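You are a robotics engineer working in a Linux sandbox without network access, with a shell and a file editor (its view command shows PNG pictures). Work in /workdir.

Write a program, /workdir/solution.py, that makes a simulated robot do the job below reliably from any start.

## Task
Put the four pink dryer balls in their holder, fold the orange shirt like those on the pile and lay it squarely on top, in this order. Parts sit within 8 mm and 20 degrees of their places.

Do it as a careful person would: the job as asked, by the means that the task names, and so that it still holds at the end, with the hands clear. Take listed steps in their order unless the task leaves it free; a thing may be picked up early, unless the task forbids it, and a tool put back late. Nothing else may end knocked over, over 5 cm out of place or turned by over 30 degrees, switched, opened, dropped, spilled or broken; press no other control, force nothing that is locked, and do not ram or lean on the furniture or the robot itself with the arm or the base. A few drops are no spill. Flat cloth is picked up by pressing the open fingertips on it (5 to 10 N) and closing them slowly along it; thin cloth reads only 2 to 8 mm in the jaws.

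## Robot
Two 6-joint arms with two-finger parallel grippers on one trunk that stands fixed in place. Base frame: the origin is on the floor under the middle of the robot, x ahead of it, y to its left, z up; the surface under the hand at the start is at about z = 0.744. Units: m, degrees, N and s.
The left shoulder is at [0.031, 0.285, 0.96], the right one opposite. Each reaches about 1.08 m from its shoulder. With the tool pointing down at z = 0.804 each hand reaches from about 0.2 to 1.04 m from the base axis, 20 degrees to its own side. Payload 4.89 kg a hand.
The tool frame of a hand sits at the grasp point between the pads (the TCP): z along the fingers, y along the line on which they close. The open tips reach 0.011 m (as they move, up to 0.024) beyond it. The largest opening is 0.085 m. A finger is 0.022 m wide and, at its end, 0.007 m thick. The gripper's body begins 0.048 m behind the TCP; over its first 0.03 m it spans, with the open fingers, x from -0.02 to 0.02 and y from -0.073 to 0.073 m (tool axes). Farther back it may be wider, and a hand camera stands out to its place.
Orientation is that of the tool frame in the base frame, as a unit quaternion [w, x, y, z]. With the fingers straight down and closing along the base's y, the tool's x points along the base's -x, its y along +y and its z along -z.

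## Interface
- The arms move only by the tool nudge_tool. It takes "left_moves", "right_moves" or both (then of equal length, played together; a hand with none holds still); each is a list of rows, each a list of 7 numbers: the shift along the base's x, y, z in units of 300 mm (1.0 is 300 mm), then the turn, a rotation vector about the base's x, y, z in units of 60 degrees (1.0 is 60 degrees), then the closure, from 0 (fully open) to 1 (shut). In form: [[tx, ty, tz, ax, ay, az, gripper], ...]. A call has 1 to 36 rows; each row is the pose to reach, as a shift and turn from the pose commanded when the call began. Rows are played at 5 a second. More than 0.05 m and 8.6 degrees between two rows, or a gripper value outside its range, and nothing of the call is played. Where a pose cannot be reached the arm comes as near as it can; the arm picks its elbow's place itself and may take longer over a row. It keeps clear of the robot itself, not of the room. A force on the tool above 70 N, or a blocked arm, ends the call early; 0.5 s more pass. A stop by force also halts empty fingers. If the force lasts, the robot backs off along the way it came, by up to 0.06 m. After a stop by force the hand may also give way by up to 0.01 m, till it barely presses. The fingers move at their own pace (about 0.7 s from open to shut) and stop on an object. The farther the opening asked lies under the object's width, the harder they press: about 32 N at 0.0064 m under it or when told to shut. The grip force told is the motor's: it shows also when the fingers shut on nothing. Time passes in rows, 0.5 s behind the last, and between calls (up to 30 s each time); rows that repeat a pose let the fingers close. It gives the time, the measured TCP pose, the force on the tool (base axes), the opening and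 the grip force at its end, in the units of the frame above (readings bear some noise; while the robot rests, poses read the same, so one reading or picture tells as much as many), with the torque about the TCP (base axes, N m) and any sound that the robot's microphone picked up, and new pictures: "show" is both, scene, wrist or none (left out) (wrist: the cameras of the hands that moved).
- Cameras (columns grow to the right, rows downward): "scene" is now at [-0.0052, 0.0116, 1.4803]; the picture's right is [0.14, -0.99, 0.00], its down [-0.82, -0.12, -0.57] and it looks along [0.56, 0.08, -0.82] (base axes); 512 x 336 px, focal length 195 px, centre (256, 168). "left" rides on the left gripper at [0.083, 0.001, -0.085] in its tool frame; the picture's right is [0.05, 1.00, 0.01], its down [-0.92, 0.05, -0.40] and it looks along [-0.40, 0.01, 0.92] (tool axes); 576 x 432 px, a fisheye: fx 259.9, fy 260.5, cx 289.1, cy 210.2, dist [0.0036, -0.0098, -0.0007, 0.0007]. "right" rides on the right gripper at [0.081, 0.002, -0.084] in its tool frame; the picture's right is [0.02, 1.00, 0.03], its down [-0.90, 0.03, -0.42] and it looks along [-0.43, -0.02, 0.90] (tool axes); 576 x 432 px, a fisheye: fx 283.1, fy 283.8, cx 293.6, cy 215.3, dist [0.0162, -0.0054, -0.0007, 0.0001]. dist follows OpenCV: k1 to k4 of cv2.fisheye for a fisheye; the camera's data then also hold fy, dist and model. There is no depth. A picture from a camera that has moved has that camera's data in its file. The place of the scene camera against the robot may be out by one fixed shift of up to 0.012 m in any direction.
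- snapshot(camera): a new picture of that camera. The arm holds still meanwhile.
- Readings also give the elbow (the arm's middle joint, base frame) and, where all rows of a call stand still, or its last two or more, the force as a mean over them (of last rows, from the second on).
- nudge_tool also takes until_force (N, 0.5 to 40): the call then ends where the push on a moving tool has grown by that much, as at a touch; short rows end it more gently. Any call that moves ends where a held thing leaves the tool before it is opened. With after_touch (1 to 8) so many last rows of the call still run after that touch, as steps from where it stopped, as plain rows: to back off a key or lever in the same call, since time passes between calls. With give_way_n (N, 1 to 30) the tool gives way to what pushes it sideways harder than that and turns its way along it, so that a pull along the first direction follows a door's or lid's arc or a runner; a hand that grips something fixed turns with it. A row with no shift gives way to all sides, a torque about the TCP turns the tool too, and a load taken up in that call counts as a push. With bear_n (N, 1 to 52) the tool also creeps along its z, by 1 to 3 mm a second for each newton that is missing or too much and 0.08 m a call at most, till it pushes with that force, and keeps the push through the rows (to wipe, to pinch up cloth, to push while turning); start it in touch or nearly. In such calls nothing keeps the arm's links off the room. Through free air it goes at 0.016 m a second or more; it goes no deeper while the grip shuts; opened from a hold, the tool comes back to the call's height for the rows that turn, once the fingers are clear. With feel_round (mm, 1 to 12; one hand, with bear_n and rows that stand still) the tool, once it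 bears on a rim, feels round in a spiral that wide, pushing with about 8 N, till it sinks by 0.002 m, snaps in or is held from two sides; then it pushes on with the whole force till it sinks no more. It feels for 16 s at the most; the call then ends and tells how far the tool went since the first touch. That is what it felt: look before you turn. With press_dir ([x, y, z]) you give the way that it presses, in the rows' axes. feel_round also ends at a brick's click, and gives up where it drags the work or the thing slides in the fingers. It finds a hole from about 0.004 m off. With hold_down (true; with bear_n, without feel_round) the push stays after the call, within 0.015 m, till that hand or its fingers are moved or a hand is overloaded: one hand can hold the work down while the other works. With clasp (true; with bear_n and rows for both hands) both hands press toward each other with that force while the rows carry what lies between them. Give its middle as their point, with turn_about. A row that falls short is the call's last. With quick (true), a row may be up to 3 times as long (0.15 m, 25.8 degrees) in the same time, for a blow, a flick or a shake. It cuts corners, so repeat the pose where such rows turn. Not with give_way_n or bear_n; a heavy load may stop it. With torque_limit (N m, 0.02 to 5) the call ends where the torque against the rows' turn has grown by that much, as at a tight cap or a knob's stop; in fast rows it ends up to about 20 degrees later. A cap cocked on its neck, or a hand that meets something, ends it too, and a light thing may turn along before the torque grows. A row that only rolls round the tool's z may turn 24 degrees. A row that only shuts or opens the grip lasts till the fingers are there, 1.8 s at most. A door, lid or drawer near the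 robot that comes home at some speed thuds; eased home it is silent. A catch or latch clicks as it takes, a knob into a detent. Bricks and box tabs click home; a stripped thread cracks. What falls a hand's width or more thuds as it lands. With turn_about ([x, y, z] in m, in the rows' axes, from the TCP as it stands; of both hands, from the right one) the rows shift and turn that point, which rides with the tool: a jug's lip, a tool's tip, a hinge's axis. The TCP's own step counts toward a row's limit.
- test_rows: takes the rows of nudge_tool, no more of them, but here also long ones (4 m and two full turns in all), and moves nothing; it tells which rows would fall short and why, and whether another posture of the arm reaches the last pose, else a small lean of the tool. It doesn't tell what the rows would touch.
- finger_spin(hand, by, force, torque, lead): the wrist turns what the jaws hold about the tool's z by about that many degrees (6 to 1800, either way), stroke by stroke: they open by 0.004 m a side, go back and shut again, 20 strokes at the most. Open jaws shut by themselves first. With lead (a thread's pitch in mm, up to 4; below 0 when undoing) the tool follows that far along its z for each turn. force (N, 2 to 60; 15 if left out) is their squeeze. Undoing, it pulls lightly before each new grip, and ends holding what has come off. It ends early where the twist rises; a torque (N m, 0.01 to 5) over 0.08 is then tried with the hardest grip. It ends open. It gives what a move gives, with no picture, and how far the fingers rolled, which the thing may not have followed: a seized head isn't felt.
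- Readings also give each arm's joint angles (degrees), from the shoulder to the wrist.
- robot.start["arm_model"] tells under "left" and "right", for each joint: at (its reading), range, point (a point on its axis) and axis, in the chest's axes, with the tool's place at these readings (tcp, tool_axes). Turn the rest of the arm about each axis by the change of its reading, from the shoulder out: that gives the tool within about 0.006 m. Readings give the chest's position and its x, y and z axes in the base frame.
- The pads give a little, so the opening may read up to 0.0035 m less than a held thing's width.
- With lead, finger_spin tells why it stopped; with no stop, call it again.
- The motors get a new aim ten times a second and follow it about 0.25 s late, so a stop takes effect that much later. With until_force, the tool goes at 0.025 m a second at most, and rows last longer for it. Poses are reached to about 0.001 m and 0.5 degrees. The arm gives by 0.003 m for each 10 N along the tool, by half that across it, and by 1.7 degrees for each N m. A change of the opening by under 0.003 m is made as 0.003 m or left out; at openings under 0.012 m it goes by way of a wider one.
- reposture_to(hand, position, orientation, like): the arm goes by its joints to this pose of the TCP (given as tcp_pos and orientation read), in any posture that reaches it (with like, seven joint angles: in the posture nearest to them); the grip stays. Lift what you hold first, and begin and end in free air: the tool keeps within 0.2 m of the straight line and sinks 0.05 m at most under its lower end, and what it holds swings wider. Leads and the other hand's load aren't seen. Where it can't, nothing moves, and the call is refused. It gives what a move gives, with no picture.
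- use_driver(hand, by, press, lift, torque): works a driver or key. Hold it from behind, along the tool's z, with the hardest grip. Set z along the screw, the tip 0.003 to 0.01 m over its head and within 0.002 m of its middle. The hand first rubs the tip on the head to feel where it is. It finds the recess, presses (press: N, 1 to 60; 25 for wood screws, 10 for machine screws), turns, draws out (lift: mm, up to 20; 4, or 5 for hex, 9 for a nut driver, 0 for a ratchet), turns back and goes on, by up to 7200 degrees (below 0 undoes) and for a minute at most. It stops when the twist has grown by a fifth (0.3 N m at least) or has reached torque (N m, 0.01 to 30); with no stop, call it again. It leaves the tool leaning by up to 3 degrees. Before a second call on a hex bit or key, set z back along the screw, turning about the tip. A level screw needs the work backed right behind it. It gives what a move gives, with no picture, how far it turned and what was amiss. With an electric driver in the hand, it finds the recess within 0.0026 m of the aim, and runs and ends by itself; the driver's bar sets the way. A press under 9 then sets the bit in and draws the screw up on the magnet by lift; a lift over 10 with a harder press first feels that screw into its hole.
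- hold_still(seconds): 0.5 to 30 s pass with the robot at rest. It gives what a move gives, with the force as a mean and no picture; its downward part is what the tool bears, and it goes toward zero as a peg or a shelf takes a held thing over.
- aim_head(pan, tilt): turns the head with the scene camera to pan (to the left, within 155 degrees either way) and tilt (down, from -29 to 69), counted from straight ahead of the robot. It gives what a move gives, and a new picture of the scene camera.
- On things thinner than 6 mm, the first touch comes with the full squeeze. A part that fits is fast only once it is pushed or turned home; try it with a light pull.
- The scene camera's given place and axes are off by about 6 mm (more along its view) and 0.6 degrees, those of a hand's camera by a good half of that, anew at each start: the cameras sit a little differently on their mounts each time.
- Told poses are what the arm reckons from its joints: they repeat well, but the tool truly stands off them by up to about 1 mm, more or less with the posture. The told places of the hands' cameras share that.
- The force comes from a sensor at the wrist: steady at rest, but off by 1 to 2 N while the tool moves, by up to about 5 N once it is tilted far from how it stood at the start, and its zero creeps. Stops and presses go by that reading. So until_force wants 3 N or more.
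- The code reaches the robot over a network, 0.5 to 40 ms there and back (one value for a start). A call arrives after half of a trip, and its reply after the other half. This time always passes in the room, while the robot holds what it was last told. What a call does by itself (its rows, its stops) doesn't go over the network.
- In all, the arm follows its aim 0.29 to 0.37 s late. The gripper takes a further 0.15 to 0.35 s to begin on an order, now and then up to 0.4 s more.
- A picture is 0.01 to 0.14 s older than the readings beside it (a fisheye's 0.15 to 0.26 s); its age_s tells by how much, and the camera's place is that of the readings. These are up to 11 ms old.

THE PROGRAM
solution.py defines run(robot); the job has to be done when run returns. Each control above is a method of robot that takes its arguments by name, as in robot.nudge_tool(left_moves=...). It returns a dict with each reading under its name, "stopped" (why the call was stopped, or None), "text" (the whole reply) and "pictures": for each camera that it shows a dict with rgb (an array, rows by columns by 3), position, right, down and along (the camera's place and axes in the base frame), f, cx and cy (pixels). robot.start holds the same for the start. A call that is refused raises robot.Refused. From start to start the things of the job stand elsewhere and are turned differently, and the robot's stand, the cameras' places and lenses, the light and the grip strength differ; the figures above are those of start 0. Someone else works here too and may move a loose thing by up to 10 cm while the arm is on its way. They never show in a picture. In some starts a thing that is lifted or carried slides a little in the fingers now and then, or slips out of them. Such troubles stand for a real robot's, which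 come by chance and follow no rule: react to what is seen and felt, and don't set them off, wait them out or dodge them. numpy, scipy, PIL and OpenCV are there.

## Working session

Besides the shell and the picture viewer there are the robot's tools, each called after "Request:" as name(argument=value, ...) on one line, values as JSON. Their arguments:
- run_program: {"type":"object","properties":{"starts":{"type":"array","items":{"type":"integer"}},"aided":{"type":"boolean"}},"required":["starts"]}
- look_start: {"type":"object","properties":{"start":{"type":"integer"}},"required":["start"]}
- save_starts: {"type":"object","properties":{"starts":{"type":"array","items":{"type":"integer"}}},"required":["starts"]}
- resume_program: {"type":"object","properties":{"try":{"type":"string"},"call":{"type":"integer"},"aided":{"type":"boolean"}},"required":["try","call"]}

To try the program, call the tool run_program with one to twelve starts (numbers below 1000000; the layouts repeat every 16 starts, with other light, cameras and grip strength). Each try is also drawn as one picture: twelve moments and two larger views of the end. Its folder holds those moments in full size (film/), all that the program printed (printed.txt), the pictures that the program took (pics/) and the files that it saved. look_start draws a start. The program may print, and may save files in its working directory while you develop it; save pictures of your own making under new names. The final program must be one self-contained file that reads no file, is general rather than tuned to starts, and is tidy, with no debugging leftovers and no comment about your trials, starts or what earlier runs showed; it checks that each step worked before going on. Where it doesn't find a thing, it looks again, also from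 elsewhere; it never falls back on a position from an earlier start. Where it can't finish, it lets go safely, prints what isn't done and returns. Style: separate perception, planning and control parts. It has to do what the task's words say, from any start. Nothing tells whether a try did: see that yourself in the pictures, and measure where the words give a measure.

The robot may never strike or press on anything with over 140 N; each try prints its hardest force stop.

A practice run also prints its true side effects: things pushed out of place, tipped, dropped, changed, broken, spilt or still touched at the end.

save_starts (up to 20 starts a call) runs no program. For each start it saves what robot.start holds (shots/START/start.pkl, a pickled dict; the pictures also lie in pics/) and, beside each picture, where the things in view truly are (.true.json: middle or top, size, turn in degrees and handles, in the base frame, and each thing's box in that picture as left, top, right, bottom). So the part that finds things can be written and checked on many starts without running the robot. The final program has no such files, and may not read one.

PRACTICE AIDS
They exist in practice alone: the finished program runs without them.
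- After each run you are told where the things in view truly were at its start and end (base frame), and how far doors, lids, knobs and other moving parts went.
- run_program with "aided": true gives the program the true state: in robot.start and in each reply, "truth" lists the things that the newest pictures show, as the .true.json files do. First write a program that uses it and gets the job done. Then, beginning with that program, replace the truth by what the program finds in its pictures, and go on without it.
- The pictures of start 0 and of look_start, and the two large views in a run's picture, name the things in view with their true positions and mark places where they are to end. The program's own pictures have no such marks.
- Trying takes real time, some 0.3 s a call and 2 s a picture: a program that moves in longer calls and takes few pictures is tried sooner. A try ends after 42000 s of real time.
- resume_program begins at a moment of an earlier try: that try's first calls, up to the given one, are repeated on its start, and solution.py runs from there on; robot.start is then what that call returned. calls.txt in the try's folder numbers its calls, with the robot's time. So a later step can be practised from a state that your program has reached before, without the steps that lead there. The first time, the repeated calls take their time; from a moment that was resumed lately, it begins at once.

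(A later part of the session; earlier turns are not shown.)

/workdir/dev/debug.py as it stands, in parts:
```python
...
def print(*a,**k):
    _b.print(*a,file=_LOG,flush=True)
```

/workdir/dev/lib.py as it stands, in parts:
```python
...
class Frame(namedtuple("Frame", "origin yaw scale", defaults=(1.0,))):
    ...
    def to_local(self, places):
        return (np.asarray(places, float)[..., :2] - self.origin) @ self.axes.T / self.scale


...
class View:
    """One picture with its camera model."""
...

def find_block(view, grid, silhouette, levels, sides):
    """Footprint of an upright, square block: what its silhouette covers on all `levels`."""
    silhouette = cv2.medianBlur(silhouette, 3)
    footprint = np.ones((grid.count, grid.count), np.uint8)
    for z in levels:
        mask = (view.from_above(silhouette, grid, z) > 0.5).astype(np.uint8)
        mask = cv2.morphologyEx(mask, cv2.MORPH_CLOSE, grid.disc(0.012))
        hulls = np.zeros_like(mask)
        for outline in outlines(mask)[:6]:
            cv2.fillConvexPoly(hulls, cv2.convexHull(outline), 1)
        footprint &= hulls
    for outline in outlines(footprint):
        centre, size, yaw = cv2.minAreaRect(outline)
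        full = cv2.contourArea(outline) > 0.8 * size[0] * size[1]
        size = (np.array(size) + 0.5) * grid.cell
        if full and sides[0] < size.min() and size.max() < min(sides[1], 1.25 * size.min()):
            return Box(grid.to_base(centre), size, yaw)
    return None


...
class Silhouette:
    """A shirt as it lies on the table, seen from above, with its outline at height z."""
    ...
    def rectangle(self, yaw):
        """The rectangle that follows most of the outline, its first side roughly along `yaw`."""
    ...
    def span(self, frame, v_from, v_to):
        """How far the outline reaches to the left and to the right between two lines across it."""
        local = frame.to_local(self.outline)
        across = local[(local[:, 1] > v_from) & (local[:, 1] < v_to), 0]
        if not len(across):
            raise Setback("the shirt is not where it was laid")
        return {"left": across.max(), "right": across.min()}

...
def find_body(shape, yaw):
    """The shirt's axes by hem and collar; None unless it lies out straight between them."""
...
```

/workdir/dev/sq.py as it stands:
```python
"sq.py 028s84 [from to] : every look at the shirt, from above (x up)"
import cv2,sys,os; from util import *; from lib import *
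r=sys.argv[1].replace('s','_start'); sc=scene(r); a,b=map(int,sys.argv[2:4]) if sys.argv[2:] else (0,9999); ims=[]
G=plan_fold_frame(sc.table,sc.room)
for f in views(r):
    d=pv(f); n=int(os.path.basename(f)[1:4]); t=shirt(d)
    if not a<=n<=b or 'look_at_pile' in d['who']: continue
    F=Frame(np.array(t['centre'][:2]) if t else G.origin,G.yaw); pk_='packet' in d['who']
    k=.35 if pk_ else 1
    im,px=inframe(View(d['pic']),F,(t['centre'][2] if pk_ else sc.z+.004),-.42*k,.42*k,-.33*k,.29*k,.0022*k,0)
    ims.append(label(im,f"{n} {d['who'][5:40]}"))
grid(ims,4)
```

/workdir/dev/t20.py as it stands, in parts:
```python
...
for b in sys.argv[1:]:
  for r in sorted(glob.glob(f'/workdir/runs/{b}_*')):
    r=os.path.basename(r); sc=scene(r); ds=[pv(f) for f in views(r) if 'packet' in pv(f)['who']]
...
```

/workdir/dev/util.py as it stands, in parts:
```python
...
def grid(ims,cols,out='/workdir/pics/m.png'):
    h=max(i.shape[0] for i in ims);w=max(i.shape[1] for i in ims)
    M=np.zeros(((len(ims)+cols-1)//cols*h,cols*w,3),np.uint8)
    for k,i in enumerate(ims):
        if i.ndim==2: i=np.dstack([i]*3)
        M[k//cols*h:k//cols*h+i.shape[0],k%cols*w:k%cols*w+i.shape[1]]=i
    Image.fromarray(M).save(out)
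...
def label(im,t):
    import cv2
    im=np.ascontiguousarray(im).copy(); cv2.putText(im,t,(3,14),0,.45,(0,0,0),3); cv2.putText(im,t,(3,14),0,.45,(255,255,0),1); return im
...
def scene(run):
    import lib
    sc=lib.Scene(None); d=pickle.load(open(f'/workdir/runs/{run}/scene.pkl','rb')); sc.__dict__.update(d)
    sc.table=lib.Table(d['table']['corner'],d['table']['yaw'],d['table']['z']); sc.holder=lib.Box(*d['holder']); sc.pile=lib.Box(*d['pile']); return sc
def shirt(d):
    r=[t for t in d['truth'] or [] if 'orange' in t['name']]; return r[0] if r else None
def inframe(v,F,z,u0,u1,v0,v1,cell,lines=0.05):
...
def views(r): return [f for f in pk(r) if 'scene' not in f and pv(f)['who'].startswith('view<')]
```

View /workdir/pics/m.png

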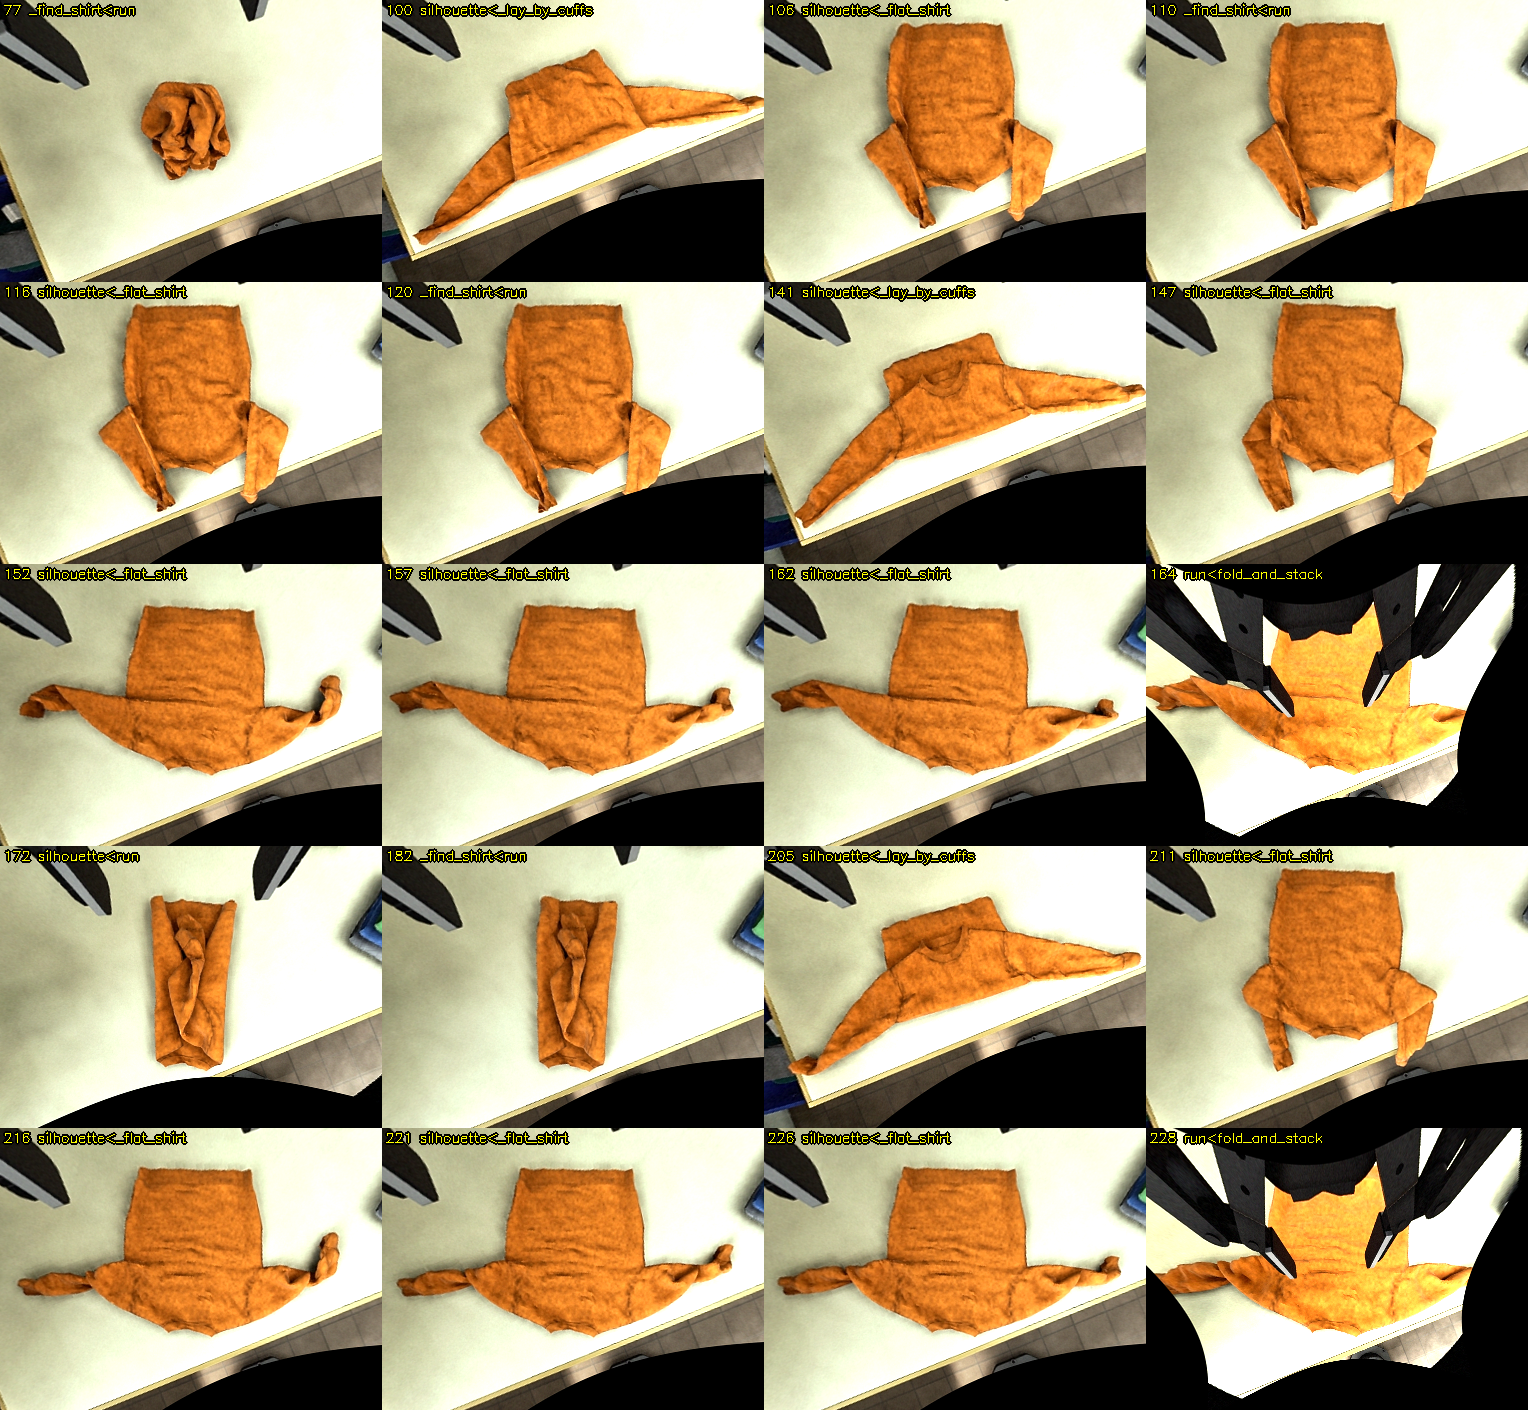

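```bash
cd /workdir/dev; python3 sq.py 028s87 90 200; cp ../pics/m.png ../pics/m1.png; python3 sq.py 028s94 90 230; grep -n "_fold_in_half\|_fold_hem\|span\|find_body" ../runs/028_start87/log.txt | head -24 | cut -c1-200; echo; grep -n "_fold_in_half\|_fold_hem\|span\|find_body\|neckline" ../runs/028_start94/log.txt | cut -c1-200
```

```text
83:   > find_body ((0.689,0.182),-31.196,0.987)
90:   > find_body ((0.687,0.178),-29.614,0.978)
91:   > span {left:0.402 right:-0.391}
104:   > span {left:0.097 right:-0.101}
105:   > span {left:0.096 right:-0.099}
106:[122] pinch<_fold_hem_corner<run rows=12q dt=4.2 t=236.6 real=3068 l:[0.865,0.176,0.769] F[-1.3,0.3,4.9] g3.5 r:[0.42,-0.579,1.042] F[0.0,0.4,0.3] g85.1 
107:[123] _fold_hem_corner<run<fold_and_stack rows=5 dt=1.7 t=238.3 real=3112 l:[0.848,0.147,0.776] F[-0.4,0.1,1.0] g3.5 
108:[124] release<_fold_hem_corner<run rows=4 dt=1.9 t=240.2 real=3153 l:[0.848,0.146,0.837] F[-0.9,0.9,-0.8] g19.5 
109:   > span {left:0.096 right:-0.099}
110:[125] pinch<_fold_hem_corner<run rows=12q dt=3.7 t=243.9 real=3202 l:[0.78,0.025,0.771] F[0.3,0.9,6.7] g0.8 r:[0.419,-0.579,1.042] F[-0.2,1.2,0.7] g85.1 
111:[126] pinch<_fold_hem_corner<run rows=13 dt=10.2 t=254.1 real=3390 l:[0.779,0.024,0.77] F[1.7,1.4,6.8] g5.6 
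112:[127] _fold_hem_corner<run<fold_and_stack rows=6 dt=1.9 t=256.0 real=3439 l:[0.796,0.056,0.777] F[-0.5,0.5,0.8] g3.5 
113:[128] release<_fold_hem_corner<run rows=4 dt=1.9 t=257.9 real=3474 l:[0.796,0.056,0.837] F[0.0,0.7,-0.4] g19.5 
115:   > span {left:0.077 right:-0.091}
116:   > span {left:0.076 right:-0.093}
117:[131] pinch<_fold_hem_corner<run rows=12q dt=4.2 t=264.0 real=3533 l:[0.782,0.029,0.771] F[0.0,1.0,7.2] g3.5 r:[0.42,-0.579,1.042] F[0.5,1.6,-0.1] g85.1 
118:[132] _fold_hem_corner<run<fold_and_stack rows=6 dt=1.9 t=265.9 real=3572 l:[0.796,0.056,0.777] F[-1.5,-0.7,2.0] g3.5 
119:[133] release<_fold_hem_corner<run rows=4 dt=1.9 t=267.8 real=3604 l:[0.796,0.056,0.836] F[-0.4,-0.1,-0.1] g20.3 
121:   > span {left:0.061 right:-0.075}
122:[136] scoop<_fold_in_half<run rows=16q dt=4.0 t=273.7 real=3623 l:[0.6,0.294,0.777] F[0.2,0.8,0.2] g45.1 r:[0.536,0.183,0.777] F[1.8,1.9,0.0] g45.1 
123:[137] scoop<_fold_in_half<run rows=2 dt=1.5 t=275.2 real=3644 l:[0.596,0.289,0.774] F[1.0,1.0,0.5] g28.0 r:[0.539,0.188,0.773] F[1.6,1.4,0.2] g28.0 
124:[138] scoop<_fold_in_half<run rows=2 dt=5.9 t=281.1 real=3775 l:[0.593,0.282,0.77] F[0.1,1.2,0.3] g14.1 r:[0.542,0.195,0.77] F[2.6,1.3,1.1] g14.1 
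125:[139] scoop<_fold_in_half<run rows=1 dt=5.7 t=286.8 real=3963 l:[0.593,0.282,0.77] F[0.1,1.2,0.6] g3.2 r:[0.542,0.195,0.77] F[2.6,1.8,0.9] g4.0 
126:[140] _fold_in_half<run<fold_and_stack rows=31 dt=6.9 t=293.7 real=4196 l:[0.85,0.16,0.784] F[0.6,1.9,0.6] g2.9 r:[0.782,0.034,0.783] F[2.6,2.1,0.4] g4.0 

83:   > find_body ((0.744,0.157),-29.958,1.005)
90:   > find_body ((0.746,0.152),-28.864,0.996)
96:   > find_body ((0.743,0.141),-27.002,0.997)
97:   > span {left:0.410 right:-0.359}
99:   > find_neckline (0.26774865,(-0.001,0.063))
110:   > span {left:0.092 right:-0.098}
111:   > span {left:0.090 right:-0.098}
112:[127] pinch<_fold_hem_corner<run rows=12q dt=4.7 t=247.3 real=3226 l:[0.92,0.14,0.775] F[-0.5,-1.9,3.6] g3.9 r:[0.42,-0.58,1.048] F[0.3,-0.5,0.7] g85.3 
113:[128] _fold_hem_corner<run<fold_and_stack rows=6 dt=2.0 t=249.3 real=3269 l:[0.908,0.116,0.782] F[0.3,-0.5,0.5] g3.9 
114:[129] release<_fold_hem_corner<run rows=4 dt=1.8 t=251.1 real=3303 l:[0.908,0.115,0.842] F[0.3,-0.5,-1.0] g20.0 
115:   > span {left:0.090 right:-0.098}
116:[130] pinch<_fold_hem_corner<run rows=19q dt=5.2 t=256.3 real=3349 l:[0.419,0.58,1.048] F[0.2,-1.5,-0.6] g85.3 r:[0.846,-0.008,0.776] F[0.4,1.2,6.0] g0.0 
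117:[131] pinch<_fold_hem_corner<run rows=13 dt=10.1 t=266.4 real=3562 r:[0.846,-0.008,0.776] F[0.1,1.0,7.2] g7.3 
118:[132] _fold_hem_corner<run<fold_and_stack rows=6 dt=1.9 t=268.3 real=3596 r:[0.859,0.022,0.783] F[0.1,-1.0,1.2] g3.1 
119:[133] release<_fold_hem_corner<run rows=4 dt=1.8 t=270.1 real=3624 r:[0.856,0.02,0.843] F[0.8,-0.1,-0.6] g20.3 
121:   > span {left:0.073 right:-0.089}
122:   > span {left:0.073 right:-0.089}
123:[136] pinch<_fold_hem_corner<run rows=18q dt=5.6 t=279.0 real=3686 l:[0.419,0.58,1.048] F[0.2,-0.9,-0.8] g85.3 r:[0.849,-0.0,0.776] F[-0.3,0.8,5.4] g3.6 
124:[137] _fold_hem_corner<run<fold_and_stack rows=6 dt=1.9 t=280.9 real=3742 r:[0.859,0.022,0.784] F[0.1,-0.1,1.2] g3.6 
125:[138] release<_fold_hem_corner<run rows=4 dt=1.8 t=282.7 real=3797 r:[0.856,0.021,0.842] F[0.9,-0.4,-0.2] g19.5 
127:   > span {left:0.075 right:-0.077}
128:[141] scoop<_fold_in_half<run rows=16q dt=3.9 t=289.9 real=3821 l:[0.653,0.268,0.782] F[1.0,-0.7,0.1] g45.2 r:[0.587,0.138,0.783] F[-0.9,-0.7,0.9] g44.7 
129:[142] scoop<_fold_in_half<run rows=2 dt=1.7 t=291.6 real=3854 l:[0.65,0.262,0.779] F[1.2,-0.3,0.0] g28.1 r:[0.59,0.144,0.78] F[-0.9,-0.4,0.8] g28.1 
130:[143] scoop<_fold_in_half<run rows=2 dt=5.8 t=297.4 real=4014 l:[0.646,0.255,0.776] F[1.5,-0.1,0.2] g11.2 r:[0.594,0.15,0.776] F[-0.5,-0.6,1.2] g12.5 
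131:[144] scoop<_fold_in_half<run rows=1 dt=5.6 t=303.0 real=4173 l:[0.646,0.255,0.776] F[1.5,-0.2,0.0] g3.1 r:[0.594,0.15,0.776] F[-0.7,-0.6,1.2] g4.7 
132:[145] _fold_in_half<run<fold_and_stack rows=32 dt=7.1 t=310.1 real=4381 l:[0.916,0.142,0.79] F[0.9,-0.4,0.0] g2.9 r:[0.848,-0.002,0.791] F[-1.2,-1.0,1.1] g4.4 
133:[146] _fold_in_half<run<fold_and_stack rows=4 dt=1.8 t=311.9 real=4416 l:[0.924,0.179,0.823] F[0.7,0.1,-0.7] g24.7 r:[0.832,-0.033,0.826] F[-0.3,-0.2,0.4] g25.2 
136:   > find_neckline (0.56320417,(-0.012,0.064))
138:   > find_neckline (0.56320417,(-0.012,0.064))
170:   > find_body None
181:   > find_body ((0.745,0.158),-31.550,0.996)
188:   > find_body ((0.746,0.158),-31.542,0.996)
194:   > find_body ((0.734,0.141),-29.440,0.997)
195:   > span {left:0.413 right:-0.363}
197:   > find_neckline (0.9815928,(-0.002,0.045))
```

View /workdir/pics/m1.png

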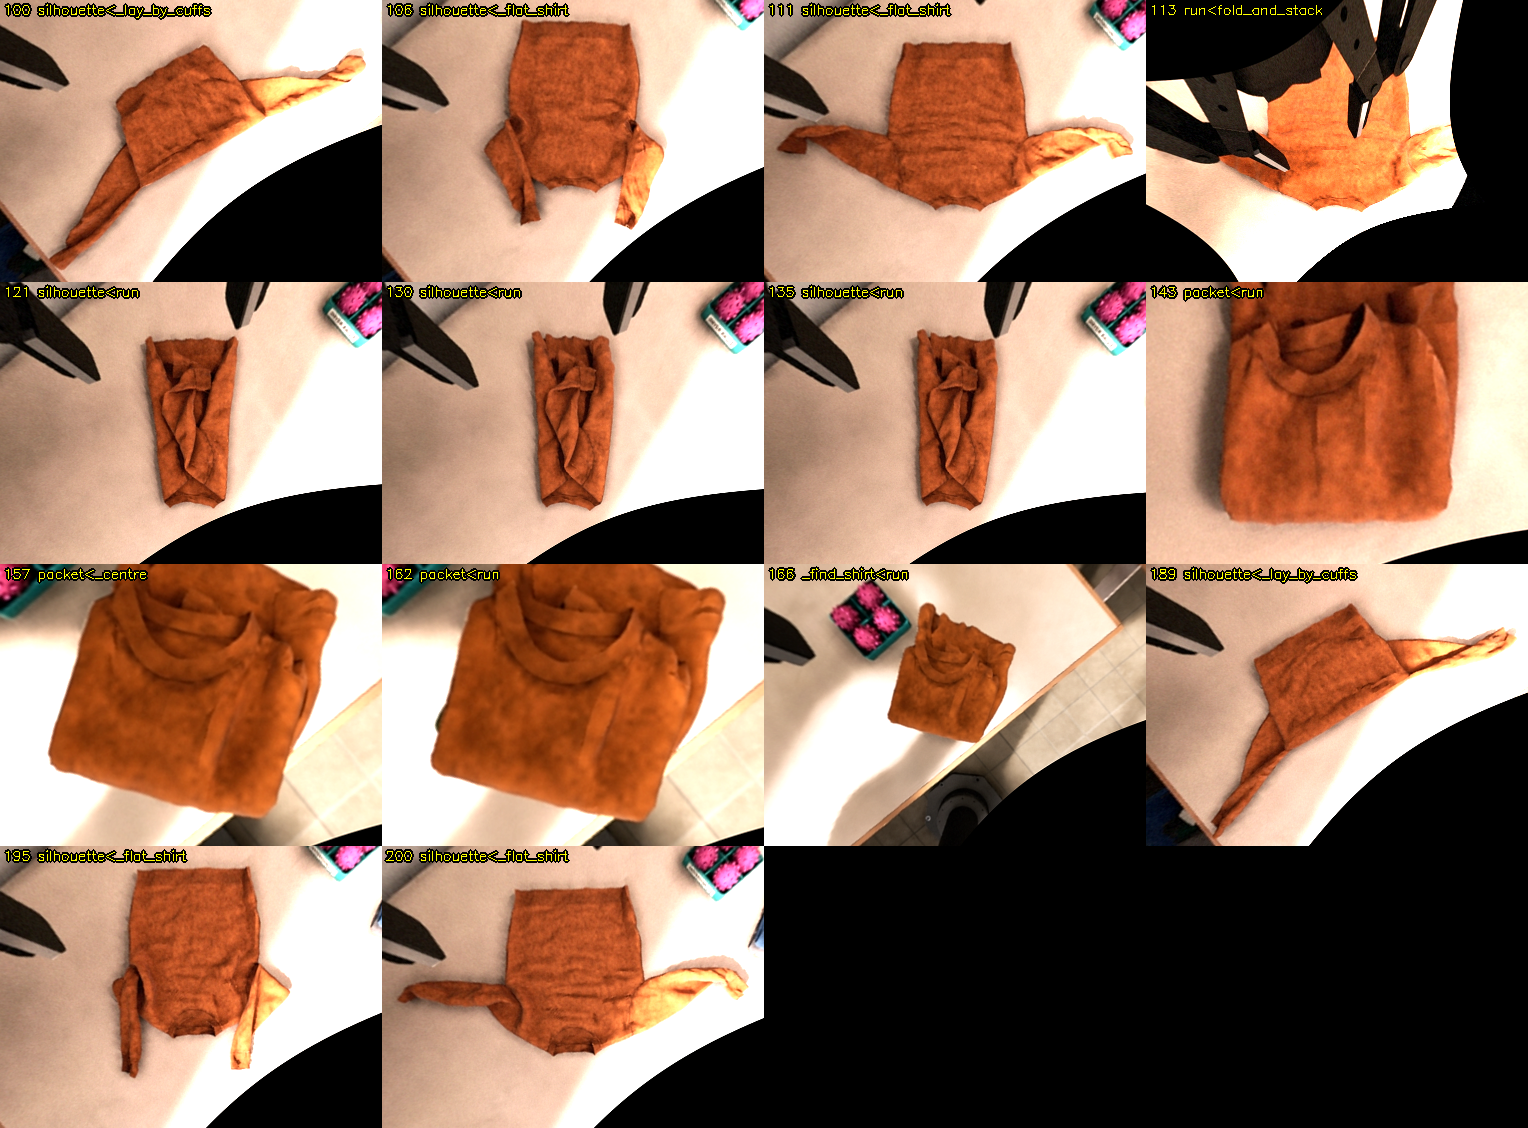

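View /workdir/pics/m.png

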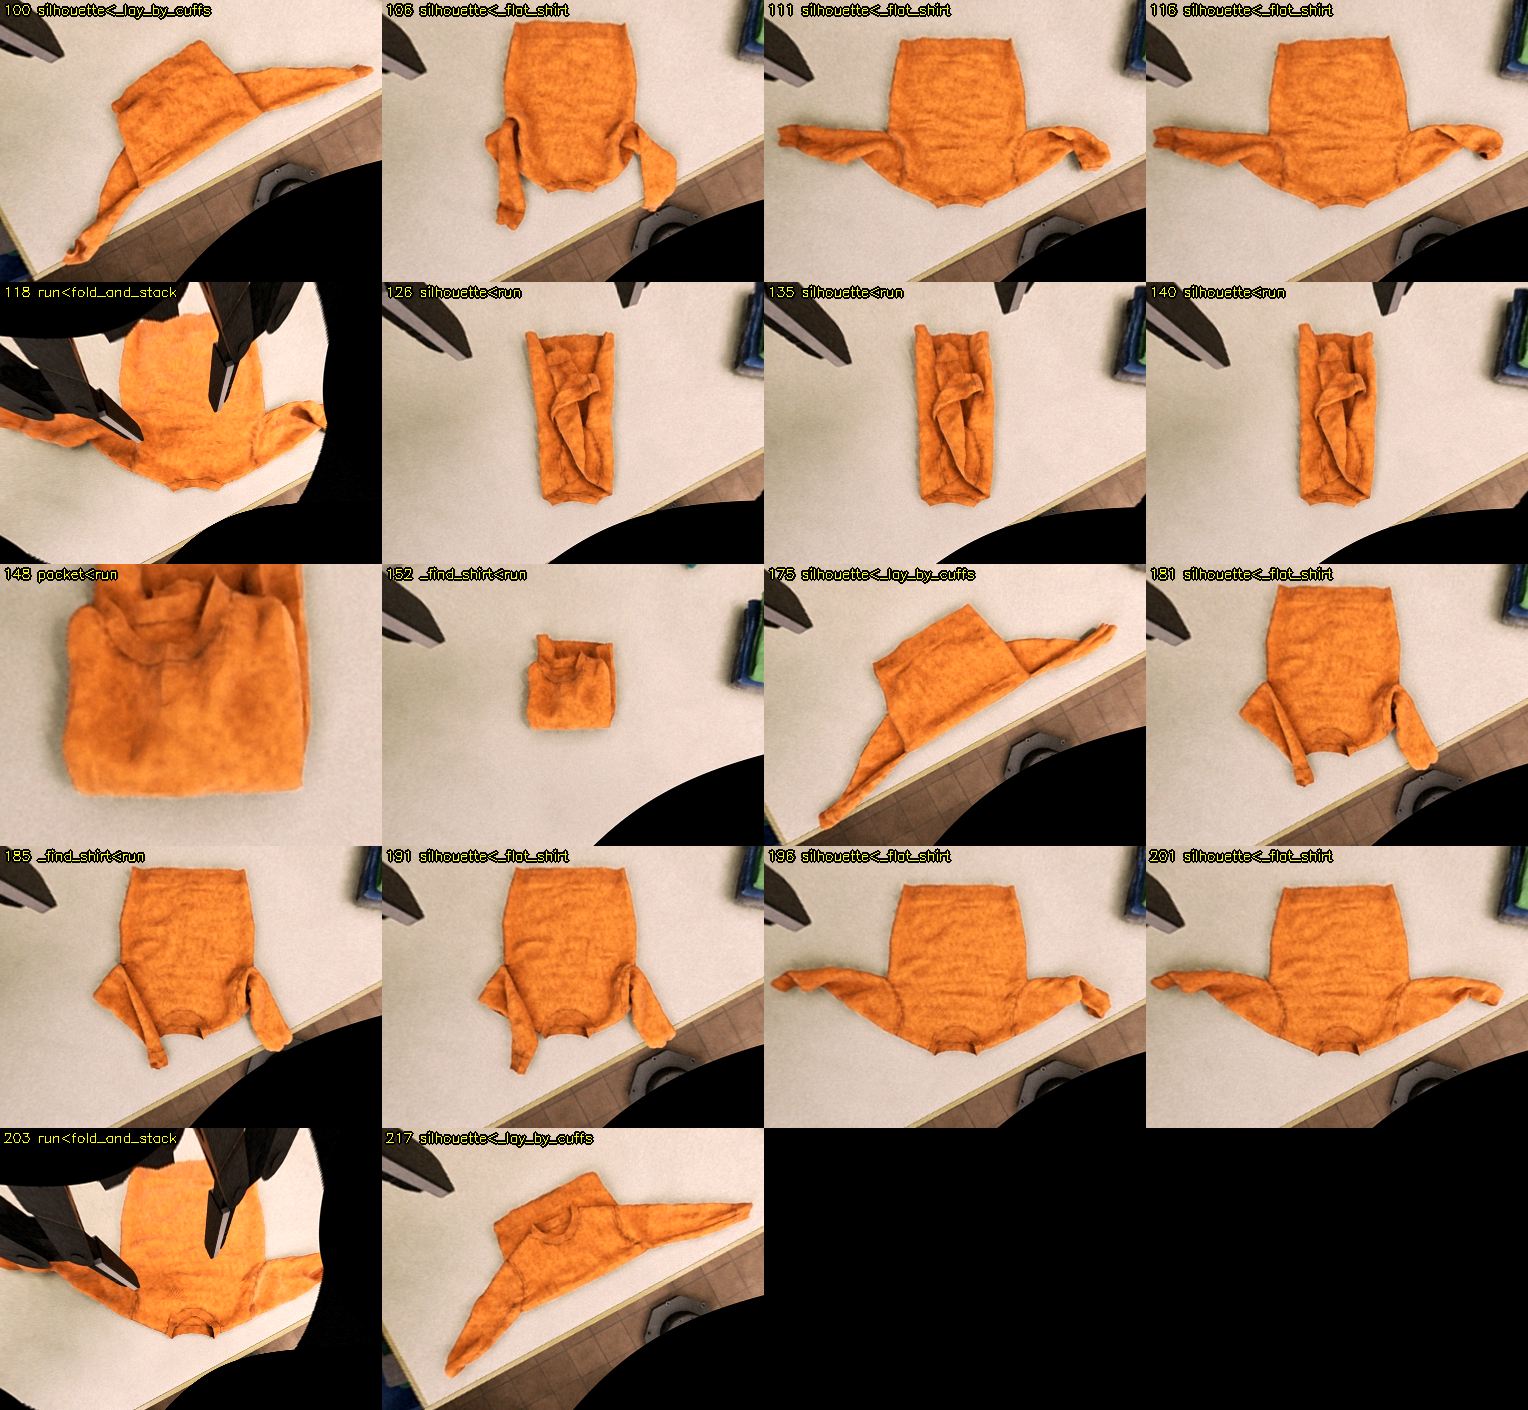

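```bash
cd /workdir/dev; cat > t26.py <<'E'
"t26.py batches : hem and collar before and after the half fold, in the flat shirt's axes (mm)"
import cv2,sys,os; from util import *; from lib import *
for b in sys.argv[1:]:
 for r in sorted(glob.glob(f'/workdir/runs/{b}_*')):
  r=os.path.basename(r); sc=scene(r); fs=[f for f in views(r) if 'silhouette' in pv(f)['who'] or 'packet' in pv(f)['who']]
  W=[pv(f)['who'] for f in fs]
  for pi in [i for i,w in enumerate(W) if 'packet' in w and 'silh' in W[i-1]]:
    sp=[i for i in range(pi) if '_flat' in W[i]][-1]
    S=lambda i,z:(lambda v:Silhouette(v,sc.table,v.pos[:2],sc.z+z))(View(pv(fs[i])['pic']))
    G=find_body(S(sp,.004),-15)
    if G is None: continue
    k=G.scale; G=G._replace(scale=1); out=[]
    for i,z in ((sp+1,.01),(pi-1,.01),(pi,.014)):
        L=G.to_local(S(i,z).outline); m=L[np.abs(L[:,0])<.05,1]; t=shirt(pv(fs[i]))
        out.append(f"{1000*m.min():.0f}..{1000*np.median(m[m>.12]):.0f}/{1000*L[:,1].max():.0f} neck {1000*G.to_local(t['neck'])[1]:.0f},{1000*G.to_local(t['neck'])[0]:.0f}")
    sp_=S(sp+1,.01).span(G,.15,.25)
    print(r,f"hem {195*k:.0f} top {-177*k:.0f} looks {pi-sp-1} w {1000*sp_['left']:.0f},{1000*sp_['right']:.0f} |",' | '.join(out))
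E
python3 t26.py 024 028
```

```text
024_start64 hem 192 top -175 looks 2 w 74,-89 | -172..186/202 neck -169,-1 | -172..190/209 neck -169,-1 | 27..196/207 neck 188,3
024_start67 hem 192 top -174 looks 2 w 97,-101 | -177..188/195 neck -166,3 | -176..193/201 neck -163,3 | 7..190/193 neck 180,3
024_start68 hem 194 top -176 looks 2 w 92,-104 | -178..188/198 neck -163,7 | -175..195/205 neck -162,6 | 18..192/196 neck 178,14
024_start70 hem 193 top -175 looks 2 w 107,-101 | -174..188/199 neck -165,-8 | -173..190/199 neck -165,-8 | 12..188/200 neck 183,-3
024_start71 hem 192 top -174 looks 2 w 100,-99 | -169..185/191 neck -165,-5 | -170..187/197 neck -165,-5 | 19..188/198 neck 185,-2
024_start72 hem 190 top -172 looks 2 w 94,-92 | -173..186/194 neck -159,-1 | -172..193/208 neck -158,-1 | 16..196/202 neck 174,-3
024_start76 hem 191 top -173 looks 2 w 93,-100 | -171..181/192 neck -164,-9 | -169..188/199 neck -163,-8 | 17..186/197 neck 183,-17
024_start77 hem 190 top -172 looks 2 w 97,-88 | -170..188/196 neck -163,-2 | -169..196/207 neck -159,0 | 17..193/199 neck 178,-6
024_start79 hem 191 top -173 looks 2 w 107,-106 | -173..185/188 neck -161,-1 | -173..188/193 neck -161,-1 | 12..188/194 neck 183,-8
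024_start81 hem 188 top -171 looks 2 w 97,-90 | -170..182/193 neck -162,-0 | -170..188/196 neck -160,-1 | 20..187/192 neck 170,4
028_start80 hem 193 top -175 looks 3 w 102,-83 | -173..188/198 neck -169,-14 | -173..195/209 neck -168,-15 | 15..193/209 neck 183,-18
028_start82 hem 194 top -176 looks 2 w 99,-104 | -175..189/191 neck -168,0 | -175..192/197 neck -168,0 | 14..190/194 neck 175,1
028_start85 hem 190 top -172 looks 3 w 90,-106 | -172..186/193 neck -159,5 | -169..190/203 neck -153,9 | 13..189/197 neck 166,14
028_start86 hem 192 top -174 looks 2 w 105,-106 | -173..187/190 neck -163,-13 | -171..190/193 neck -163,-13 | 12..189/193 neck 179,-12
028_start87 hem 191 top -173 looks 3 w 98,-100 | -175..185/192 neck -162,5 | -162..210/225 neck -146,7 | 8..208/219 neck 160,18
028_start89 hem 193 top -175 looks 3 w 89,-97 | -173..190/194 neck -166,1 | -168..198/211 neck -161,-3 | 16..194/206 neck 171,1
028_start90 hem 190 top -172 looks 2 w 92,-92 | -173..186/190 neck -165,4 | -170..190/198 neck -163,3 | 18..188/192 neck 172,7
028_start91 hem 183 top -166 looks 2 w 105,-114 | -165..180/182 neck -163,-4 | -162..183/195 neck -163,-4 | 16..183/189 neck 174,-16
028_start92 hem 193 top -175 looks 3 w 101,-115 | -174..185/189 neck -168,-4 | -172..185/188 neck -168,-4 | 19..187/189 neck 167,-3
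028_start94 hem 194 top -176 looks 3 w 92,-98 | -178..188/200 neck -170,6 | -165..210/235 neck -153,8 | 12..205/223 neck 162,15
028_start97 hem 190 top -173 looks 2 w 83,-97 | -172..185/192 neck -162,-7 | -173..188/196 neck -162,-7 | 13..186/191 neck 168,-5
```

```bash
cd /workdir/dev; cat > t27.py <<'E'
"t27.py batches : the strip's middle line and where the collar lands (mm)"
import cv2,sys,os; from util import *; from lib import *
ims=[]
for b in sys.argv[1:]:
 for r in sorted(glob.glob(f'/workdir/runs/{b}_*')):
  r=os.path.basename(r); sc=scene(r); fs=[f for f in views(r) if 'silhouette' in pv(f)['who'] or 'packet' in pv(f)['who']]
  W=[pv(f)['who'] for f in fs]
  for pi in [i for i,w in enumerate(W) if 'packet' in w and 'silh' in W[i-1]]:
    sp=[i for i in range(pi) if '_flat' in W[i]][-1]
    S=lambda i,z:(lambda v:Silhouette(v,sc.table,v.pos[:2],sc.z+z))(View(pv(fs[i])['pic']))
    G=find_body(S(sp,.004),-15)
    if G is None: continue
    G=G._replace(scale=1); s=S(pi-1,.01); p=S(pi,.014)
    c=lambda s,v:(lambda e:f"{500*(e['left']+e['right']):3.0f}/{1000*(e['left']-e['right']):3.0f}")(s.span(G,v-.01,v+.01))
    n=lambda i:f"{1000*G.to_local(shirt(pv(fs[i]))['neck'])[0]:3.0f}"
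    R=s.rectangle(G.yaw)
    print(r,*[c(s,v) for v in(-.13,-.06,.02,.09,.15)],'neck',n(pi-1),'->',n(pi),'|',*[c(p,v) for v in(.04,.09,.15)],'rect',(1000*G.to_local(R.centre)).round(),(1000*R.size).round(),round(R.yaw-G.yaw,1))
    ims.append(np.hstack([label(inframe(x.view,G,sc.z+z,-.11,.11,-.2,.23,.0013,0)[0],r[-2:]) for x,z in((s,.014),(p,.022))]))
grid(ims[-10:],5)
E
python3 t27.py 024 028
```

```text
024_start64   1/137   0/142  -3/147  -5/153  -3/147 neck  -1 ->   3 |  -2/167  -5/176  -6/178 rect [-2. 13.] [359. 145.] -1.1
024_start67   1/158  -3/164  -5/168  -5/172  -6/162 neck   3 ->   3 |  -4/189  -6/197  -2/197 rect [-4. 14.] [363. 165.] -1.0
024_start68   1/158  -1/166  -3/174  -1/176   4/170 neck   6 ->  14 |   4/199  -0/197  -2/188 rect [-0. 16.] [364. 169.] 0.9
024_start70  -1/129   1/142   4/165   2/172   1/162 neck  -8 ->  -3 |   1/171   0/170   0/162 rect [ 0. 12.] [359. 157.] 0.5
024_start71  -4/126  -2/131  -1/148   1/157   4/153 neck  -5 ->  -2 |   1/158  -1/161   0/160 rect [-1. 13.] [353. 144.] 1.2
024_start72  -5/139  -3/149   0/159   0/168  -0/158 neck  -1 ->  -3 |  -2/173  -3/185   2/183 rect [-1. 16.] [360. 157.] 0.5
024_start76  -5/131  -7/135  -9/148  -6/163  -0/153 neck  -8 -> -17 | -10/162  -5/166  -3/170 rect [-7. 13.] [355. 147.] 1.2
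024_start77   5/128   2/142  -0/151   0/156   0/151 neck   0 ->  -6 |   1/166  -1/165  -1/166 rect [ 1. 21.] [359. 146.] -0.5
024_start79   4/131   2/139   2/158  -1/166  -3/153 neck  -1 ->  -8 |   1/170   0/175  -1/169 rect [-0. 13.] [353. 150.] -1.1
024_start81  -1/114  -1/126   2/142   1/149   1/145 neck  -1 ->   4 |  -3/154  -0/156  -0/150 rect [-0. 16.] [350. 137.] -0.1
028_start80   6/142   7/146  12/157  16/163  14/161 neck -15 -> -18 |  10/171   7/176   7/174 rect [10. 14.] [362. 153.] 1.7
028_start82   4/131   1/139  -1/157  -2/164  -3/157 neck   0 ->   1 |   3/168  -2/167  -3/165 rect [-2. 14.] [359. 150.] -0.8
028_start85   1/148 -10/141 -18/155 -17/155 -20/139 neck   9 ->  14 | -19/163 -17/170 -17/173 rect [-14.  19.] [352. 147.] -4.1
028_start86  -3/151  -2/153   3/163   2/169  -3/157 neck -13 -> -12 |   3/178   1/182   0/180 rect [-1. 13.] [357. 158.] 0.6
028_start87  -6/137 -11/151 -17/160 -16/166 -17/173 neck   7 ->  18 | -10/180 -13/180 -18/177 rect [-14.  30.] [359. 160.] -1.4
028_start89   1/144   4/150   7/158   9/165  14/166 neck  -3 ->   1 |   8/175   5/178   6/180 rect [ 7. 20.] [362. 155.] 3.2
028_start90   3/134  -1/141  -2/151  -0/160   2/154 neck   3 ->   7 |   2/163   2/167   2/169 rect [-1. 16.] [352. 148.] -0.1
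028_start91  -3/127  -4/145  -4/164  -3/175  -3/163 neck  -4 -> -16 |  -7/172  -3/178   0/170 rect [-6. 13.] [342. 157.] 1.1
028_start92   4/162  -1/158  -1/164   1/164   3/157 neck  -4 ->  -3 |   3/177   4/178   6/178 rect [ 1. 11.] [349. 161.] 0.0
028_start94  -4/153  -9/162 -13/163 -17/167 -18/165 neck   8 ->  15 |  -5/189  -9/189 -10/186 rect [-13.  28.] [367. 162.] -2.6
028_start97 -13/126 -11/132  -8/141  -6/155  -2/153 neck  -7 ->  -5 | -11/159 -12/163 -11/167 rect [-9. 13.] [355. 141.] 2.3
```

View /workdir/pics/m.png

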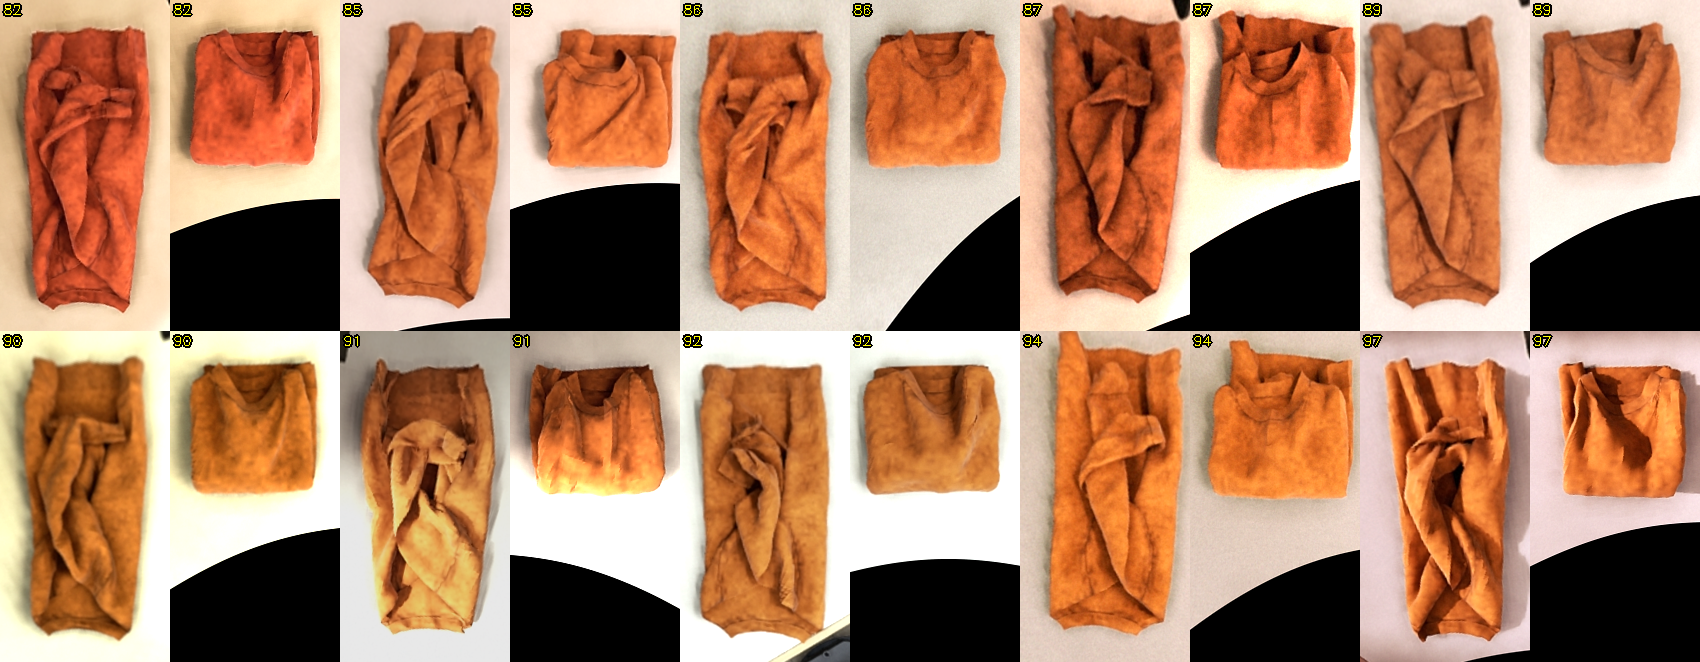

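```bash
cd /workdir/dev; for s in 80 85 89 92 82; do echo == $s; grep "_fold_hem\|> span" ../runs/028_start$s/log.txt | grep -v release | sed 's/ real=[0-9]*//; s/[lr]:\[0.4[12][0-9]*,-\?0.5[78][0-9]*,[0-9.]*\] F[^ ]* g[0-9.]*//' | cut -c1-120 | sed -n '2,16p'; done
python3 - <<'E'
import cv2,sys,os; from util import *; from lib import *
ims=[]
for s in (80,85,87,89,94):
    r=f'028_start{s}'; sc=scene(r); fs=[f for f in views(r) if 'silhouette' in pv(f)['who'] or 'packet' in pv(f)['who']]
    W=[pv(f)['who'] for f in fs]; pi=[i for i,w in enumerate(W) if 'packet' in w][0]; sp=[i for i in range(pi) if '_flat' in W[i]][-1]
    v=View(pv(fs[sp])['pic']); G=find_body(Silhouette(v,sc.table,v.pos[:2],sc.z+.004),-15)._replace(scale=1)
    print(s,[(1000*G.to_local(shirt(pv(f))['centre'])).round().tolist() for f in fs[sp:pi+1]])
    ims.append(np.hstack([label(inframe(View(pv(f)['pic']),G,sc.z+.012,-.12,.12,-.2,.24,.0013,0.04)[0],str(s)) for f in fs[sp+1:pi]]))
grid(ims,3)
E
```

```text
== 80
   > span {left:0.102 right:-0.082}
   > span {left:0.100 right:-0.082}
[122] pinch<_fold_hem_corner<run rows=12q dt=8.7 t=235.1 l:[0.817,0.237,0.772] F[-1.6,0.0,5.4] g7.7  
[123] _fold_hem_corner<run<fold_and_stack rows=5 dt=1.7 t=236.8 l:[0.795,0.206,0.779] F[-0.2,1.4,1.0] g3.5 
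   > span {left:0.096 right:-0.074}
   > span {left:0.096 right:-0.074}
[127] pinch<_fold_hem_corner<run rows=12q dt=8.5 t=249.0 l:[0.815,0.234,0.772] F[0.5,-0.6,5.3] g3.3  
[128] _fold_hem_corner<run<fold_and_stack rows=5 dt=1.7 t=250.7 l:[0.795,0.207,0.779] F[-0.1,0.9,0.8] g2.4 
   > span {left:0.074 right:-0.067}
   > span {left:0.085 right:-0.088}
== 85
   > span {left:0.091 right:-0.105}
   > span {left:0.090 right:-0.102}
[127] pinch<_fold_hem_corner<run rows=12q dt=8.6 t=265.0 l:[0.97,0.162,0.759] F[0.1,-0.1,4.0] g4.8  
[128] _fold_hem_corner<run<fold_and_stack rows=6 dt=1.8 t=266.8 l:[0.961,0.135,0.766] F[0.7,0.2,-0.1] g4.8 
   > span {left:0.090 right:-0.102}
[130] pinch<_fold_hem_corner<run rows=20q dt=10.2 t=278.9  r:[0.917,0.0,0.759] F[-0.7,0.4,4.0] g2.7 
[131] _fold_hem_corner<run<fold_and_stack rows=7 dt=2.0 t=280.9 r:[0.927,0.032,0.766] F[-0.8,-0.5,0.1] g2.4 
   > span {left:0.065 right:-0.086}
   > span {left:0.065 right:-0.086}
[135] pinch<_fold_hem_corner<run rows=12q dt=4.1 t=290.2 l:[0.922,0.014,0.76] F[0.3,-0.2,3.4] g3.1  
[136] _fold_hem_corner<run<fold_and_stack rows=6 dt=1.9 t=292.1 l:[0.928,0.037,0.767] F[0.7,-1.1,1.1] g3.1 
   > span {left:0.074 right:-0.073}
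   > span {left:0.088 right:-0.082}
== 89
   > span {left:0.089 right:-0.097}
   > span {left:0.089 right:-0.096}
[127] pinch<_fold_hem_corner<run rows=12q dt=8.6 t=262.2 l:[0.945,0.073,0.773] F[0.1,-1.0,4.2] g3.6  
[128] _fold_hem_corner<run<fold_and_stack rows=6 dt=2.0 t=264.2 l:[0.932,0.048,0.78] F[-0.2,-0.7,0.1] g3.6 
   > span {left:0.089 right:-0.096}
[130] pinch<_fold_hem_corner<run rows=19q dt=10.1 t=276.3  r:[0.874,-0.075,0.772] F[-0.8,0.3,4.3] g2.4 
[131] _fold_hem_corner<run<fold_and_stack rows=5 dt=1.7 t=278.0 r:[0.887,-0.046,0.779] F[-0.6,-0.1,0.4] g2.4 
   > span {left:0.090 right:-0.078}
   > span {left:0.090 right:-0.079}
[135] pinch<_fold_hem_corner<run rows=12q dt=8.8 t=291.7 l:[0.946,0.074,0.772] F[-0.1,0.1,4.5] g3.6  
[136] _fold_hem_corner<run<fold_and_stack rows=6 dt=1.9 t=293.6 l:[0.932,0.048,0.78] F[-1.2,-0.4,1.6] g3.6 
   > span {left:0.071 right:-0.072}
   > span {left:0.089 right:-0.090}
== 92
   > span {left:0.101 right:-0.116}
   > span {left:0.099 right:-0.116}
[145] pinch<_fold_hem_corner<run rows=12q dt=4.6 t=297.9 l:[0.861,0.186,0.762] F[-0.4,-0.2,0.8] g4.3  
[146] _fold_hem_corner<run<fold_and_stack rows=5 dt=1.7 t=299.6 l:[0.85,0.15,0.771] F[-0.2,0.1,0.2] g4.3 
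   > span {left:0.099 right:-0.116}
[148] pinch<_fold_hem_corner<run rows=19q dt=9.9 t=311.5  r:[0.804,-0.0,0.764] F[-0.4,0.3,4.4] g4.1 
[149] _fold_hem_corner<run<fold_and_stack rows=6 dt=1.9 t=313.4 r:[0.819,0.051,0.771] F[0.3,-0.3,0.6] g4.1 
   > span {left:0.090 right:-0.081}
   > span {left:0.090 right:-0.081}
[153] pinch<_fold_hem_corner<run rows=12q dt=8.6 t=327.3 l:[0.859,0.176,0.764] F[-0.1,-1.2,4.9] g4.1  
[154] _fold_hem_corner<run<fold_and_stack rows=6 dt=1.9 t=329.2 l:[0.85,0.15,0.772] F[0.1,-0.2,0.7] g3.5 
   > span {left:0.084 right:-0.077}
   > span {left:0.089 right:-0.087}
== 82
   > span {left:0.099 right:-0.103}
   > span {left:0.097 right:-0.100}
[122] pinch<_fold_hem_corner<run rows=12q dt=4.5 t=233.0 l:[0.884,0.164,0.763] F[-1.2,-0.9,6.2] g4.5  
[123] _fold_hem_corner<run<fold_and_stack rows=5 dt=1.7 t=234.7 l:[0.867,0.134,0.769] F[0.3,0.7,0.0] g4.5 
   > span {left:0.097 right:-0.100}
[125] pinch<_fold_hem_corner<run rows=12q dt=4.3 t=240.9 l:[0.805,0.006,0.764] F[-0.1,0.3,7.3] g3.2  
[126] _fold_hem_corner<run<fold_and_stack rows=5 dt=1.7 t=242.6 l:[0.821,0.041,0.769] F[-0.7,0.2,0.2] g3.2 
   > span {left:0.072 right:-0.080}
   > span {left:0.068 right:-0.062}
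   > span {left:0.082 right:-0.083}
80 [[-7.0, -11.0], [-1.0, 20.0], [1.0, 21.0], [4.0, 23.0], [2.0, 90.0]]
85 [[2.0, -4.0], [1.0, 27.0], [-0.0, 31.0], [-7.0, 35.0], [-10.0, 88.0]]
87 [[5.0, -4.0], [1.0, 27.0], [-7.0, 40.0], [-12.0, 46.0], [-12.0, 93.0]]
89 [[1.0, -8.0], [-0.0, 23.0], [1.0, 28.0], [8.0, 32.0], [7.0, 91.0]]
94 [[2.0, -10.0], [-2.0, 20.0], [-9.0, 33.0], [-14.0, 38.0], [-12.0, 89.0]]
```

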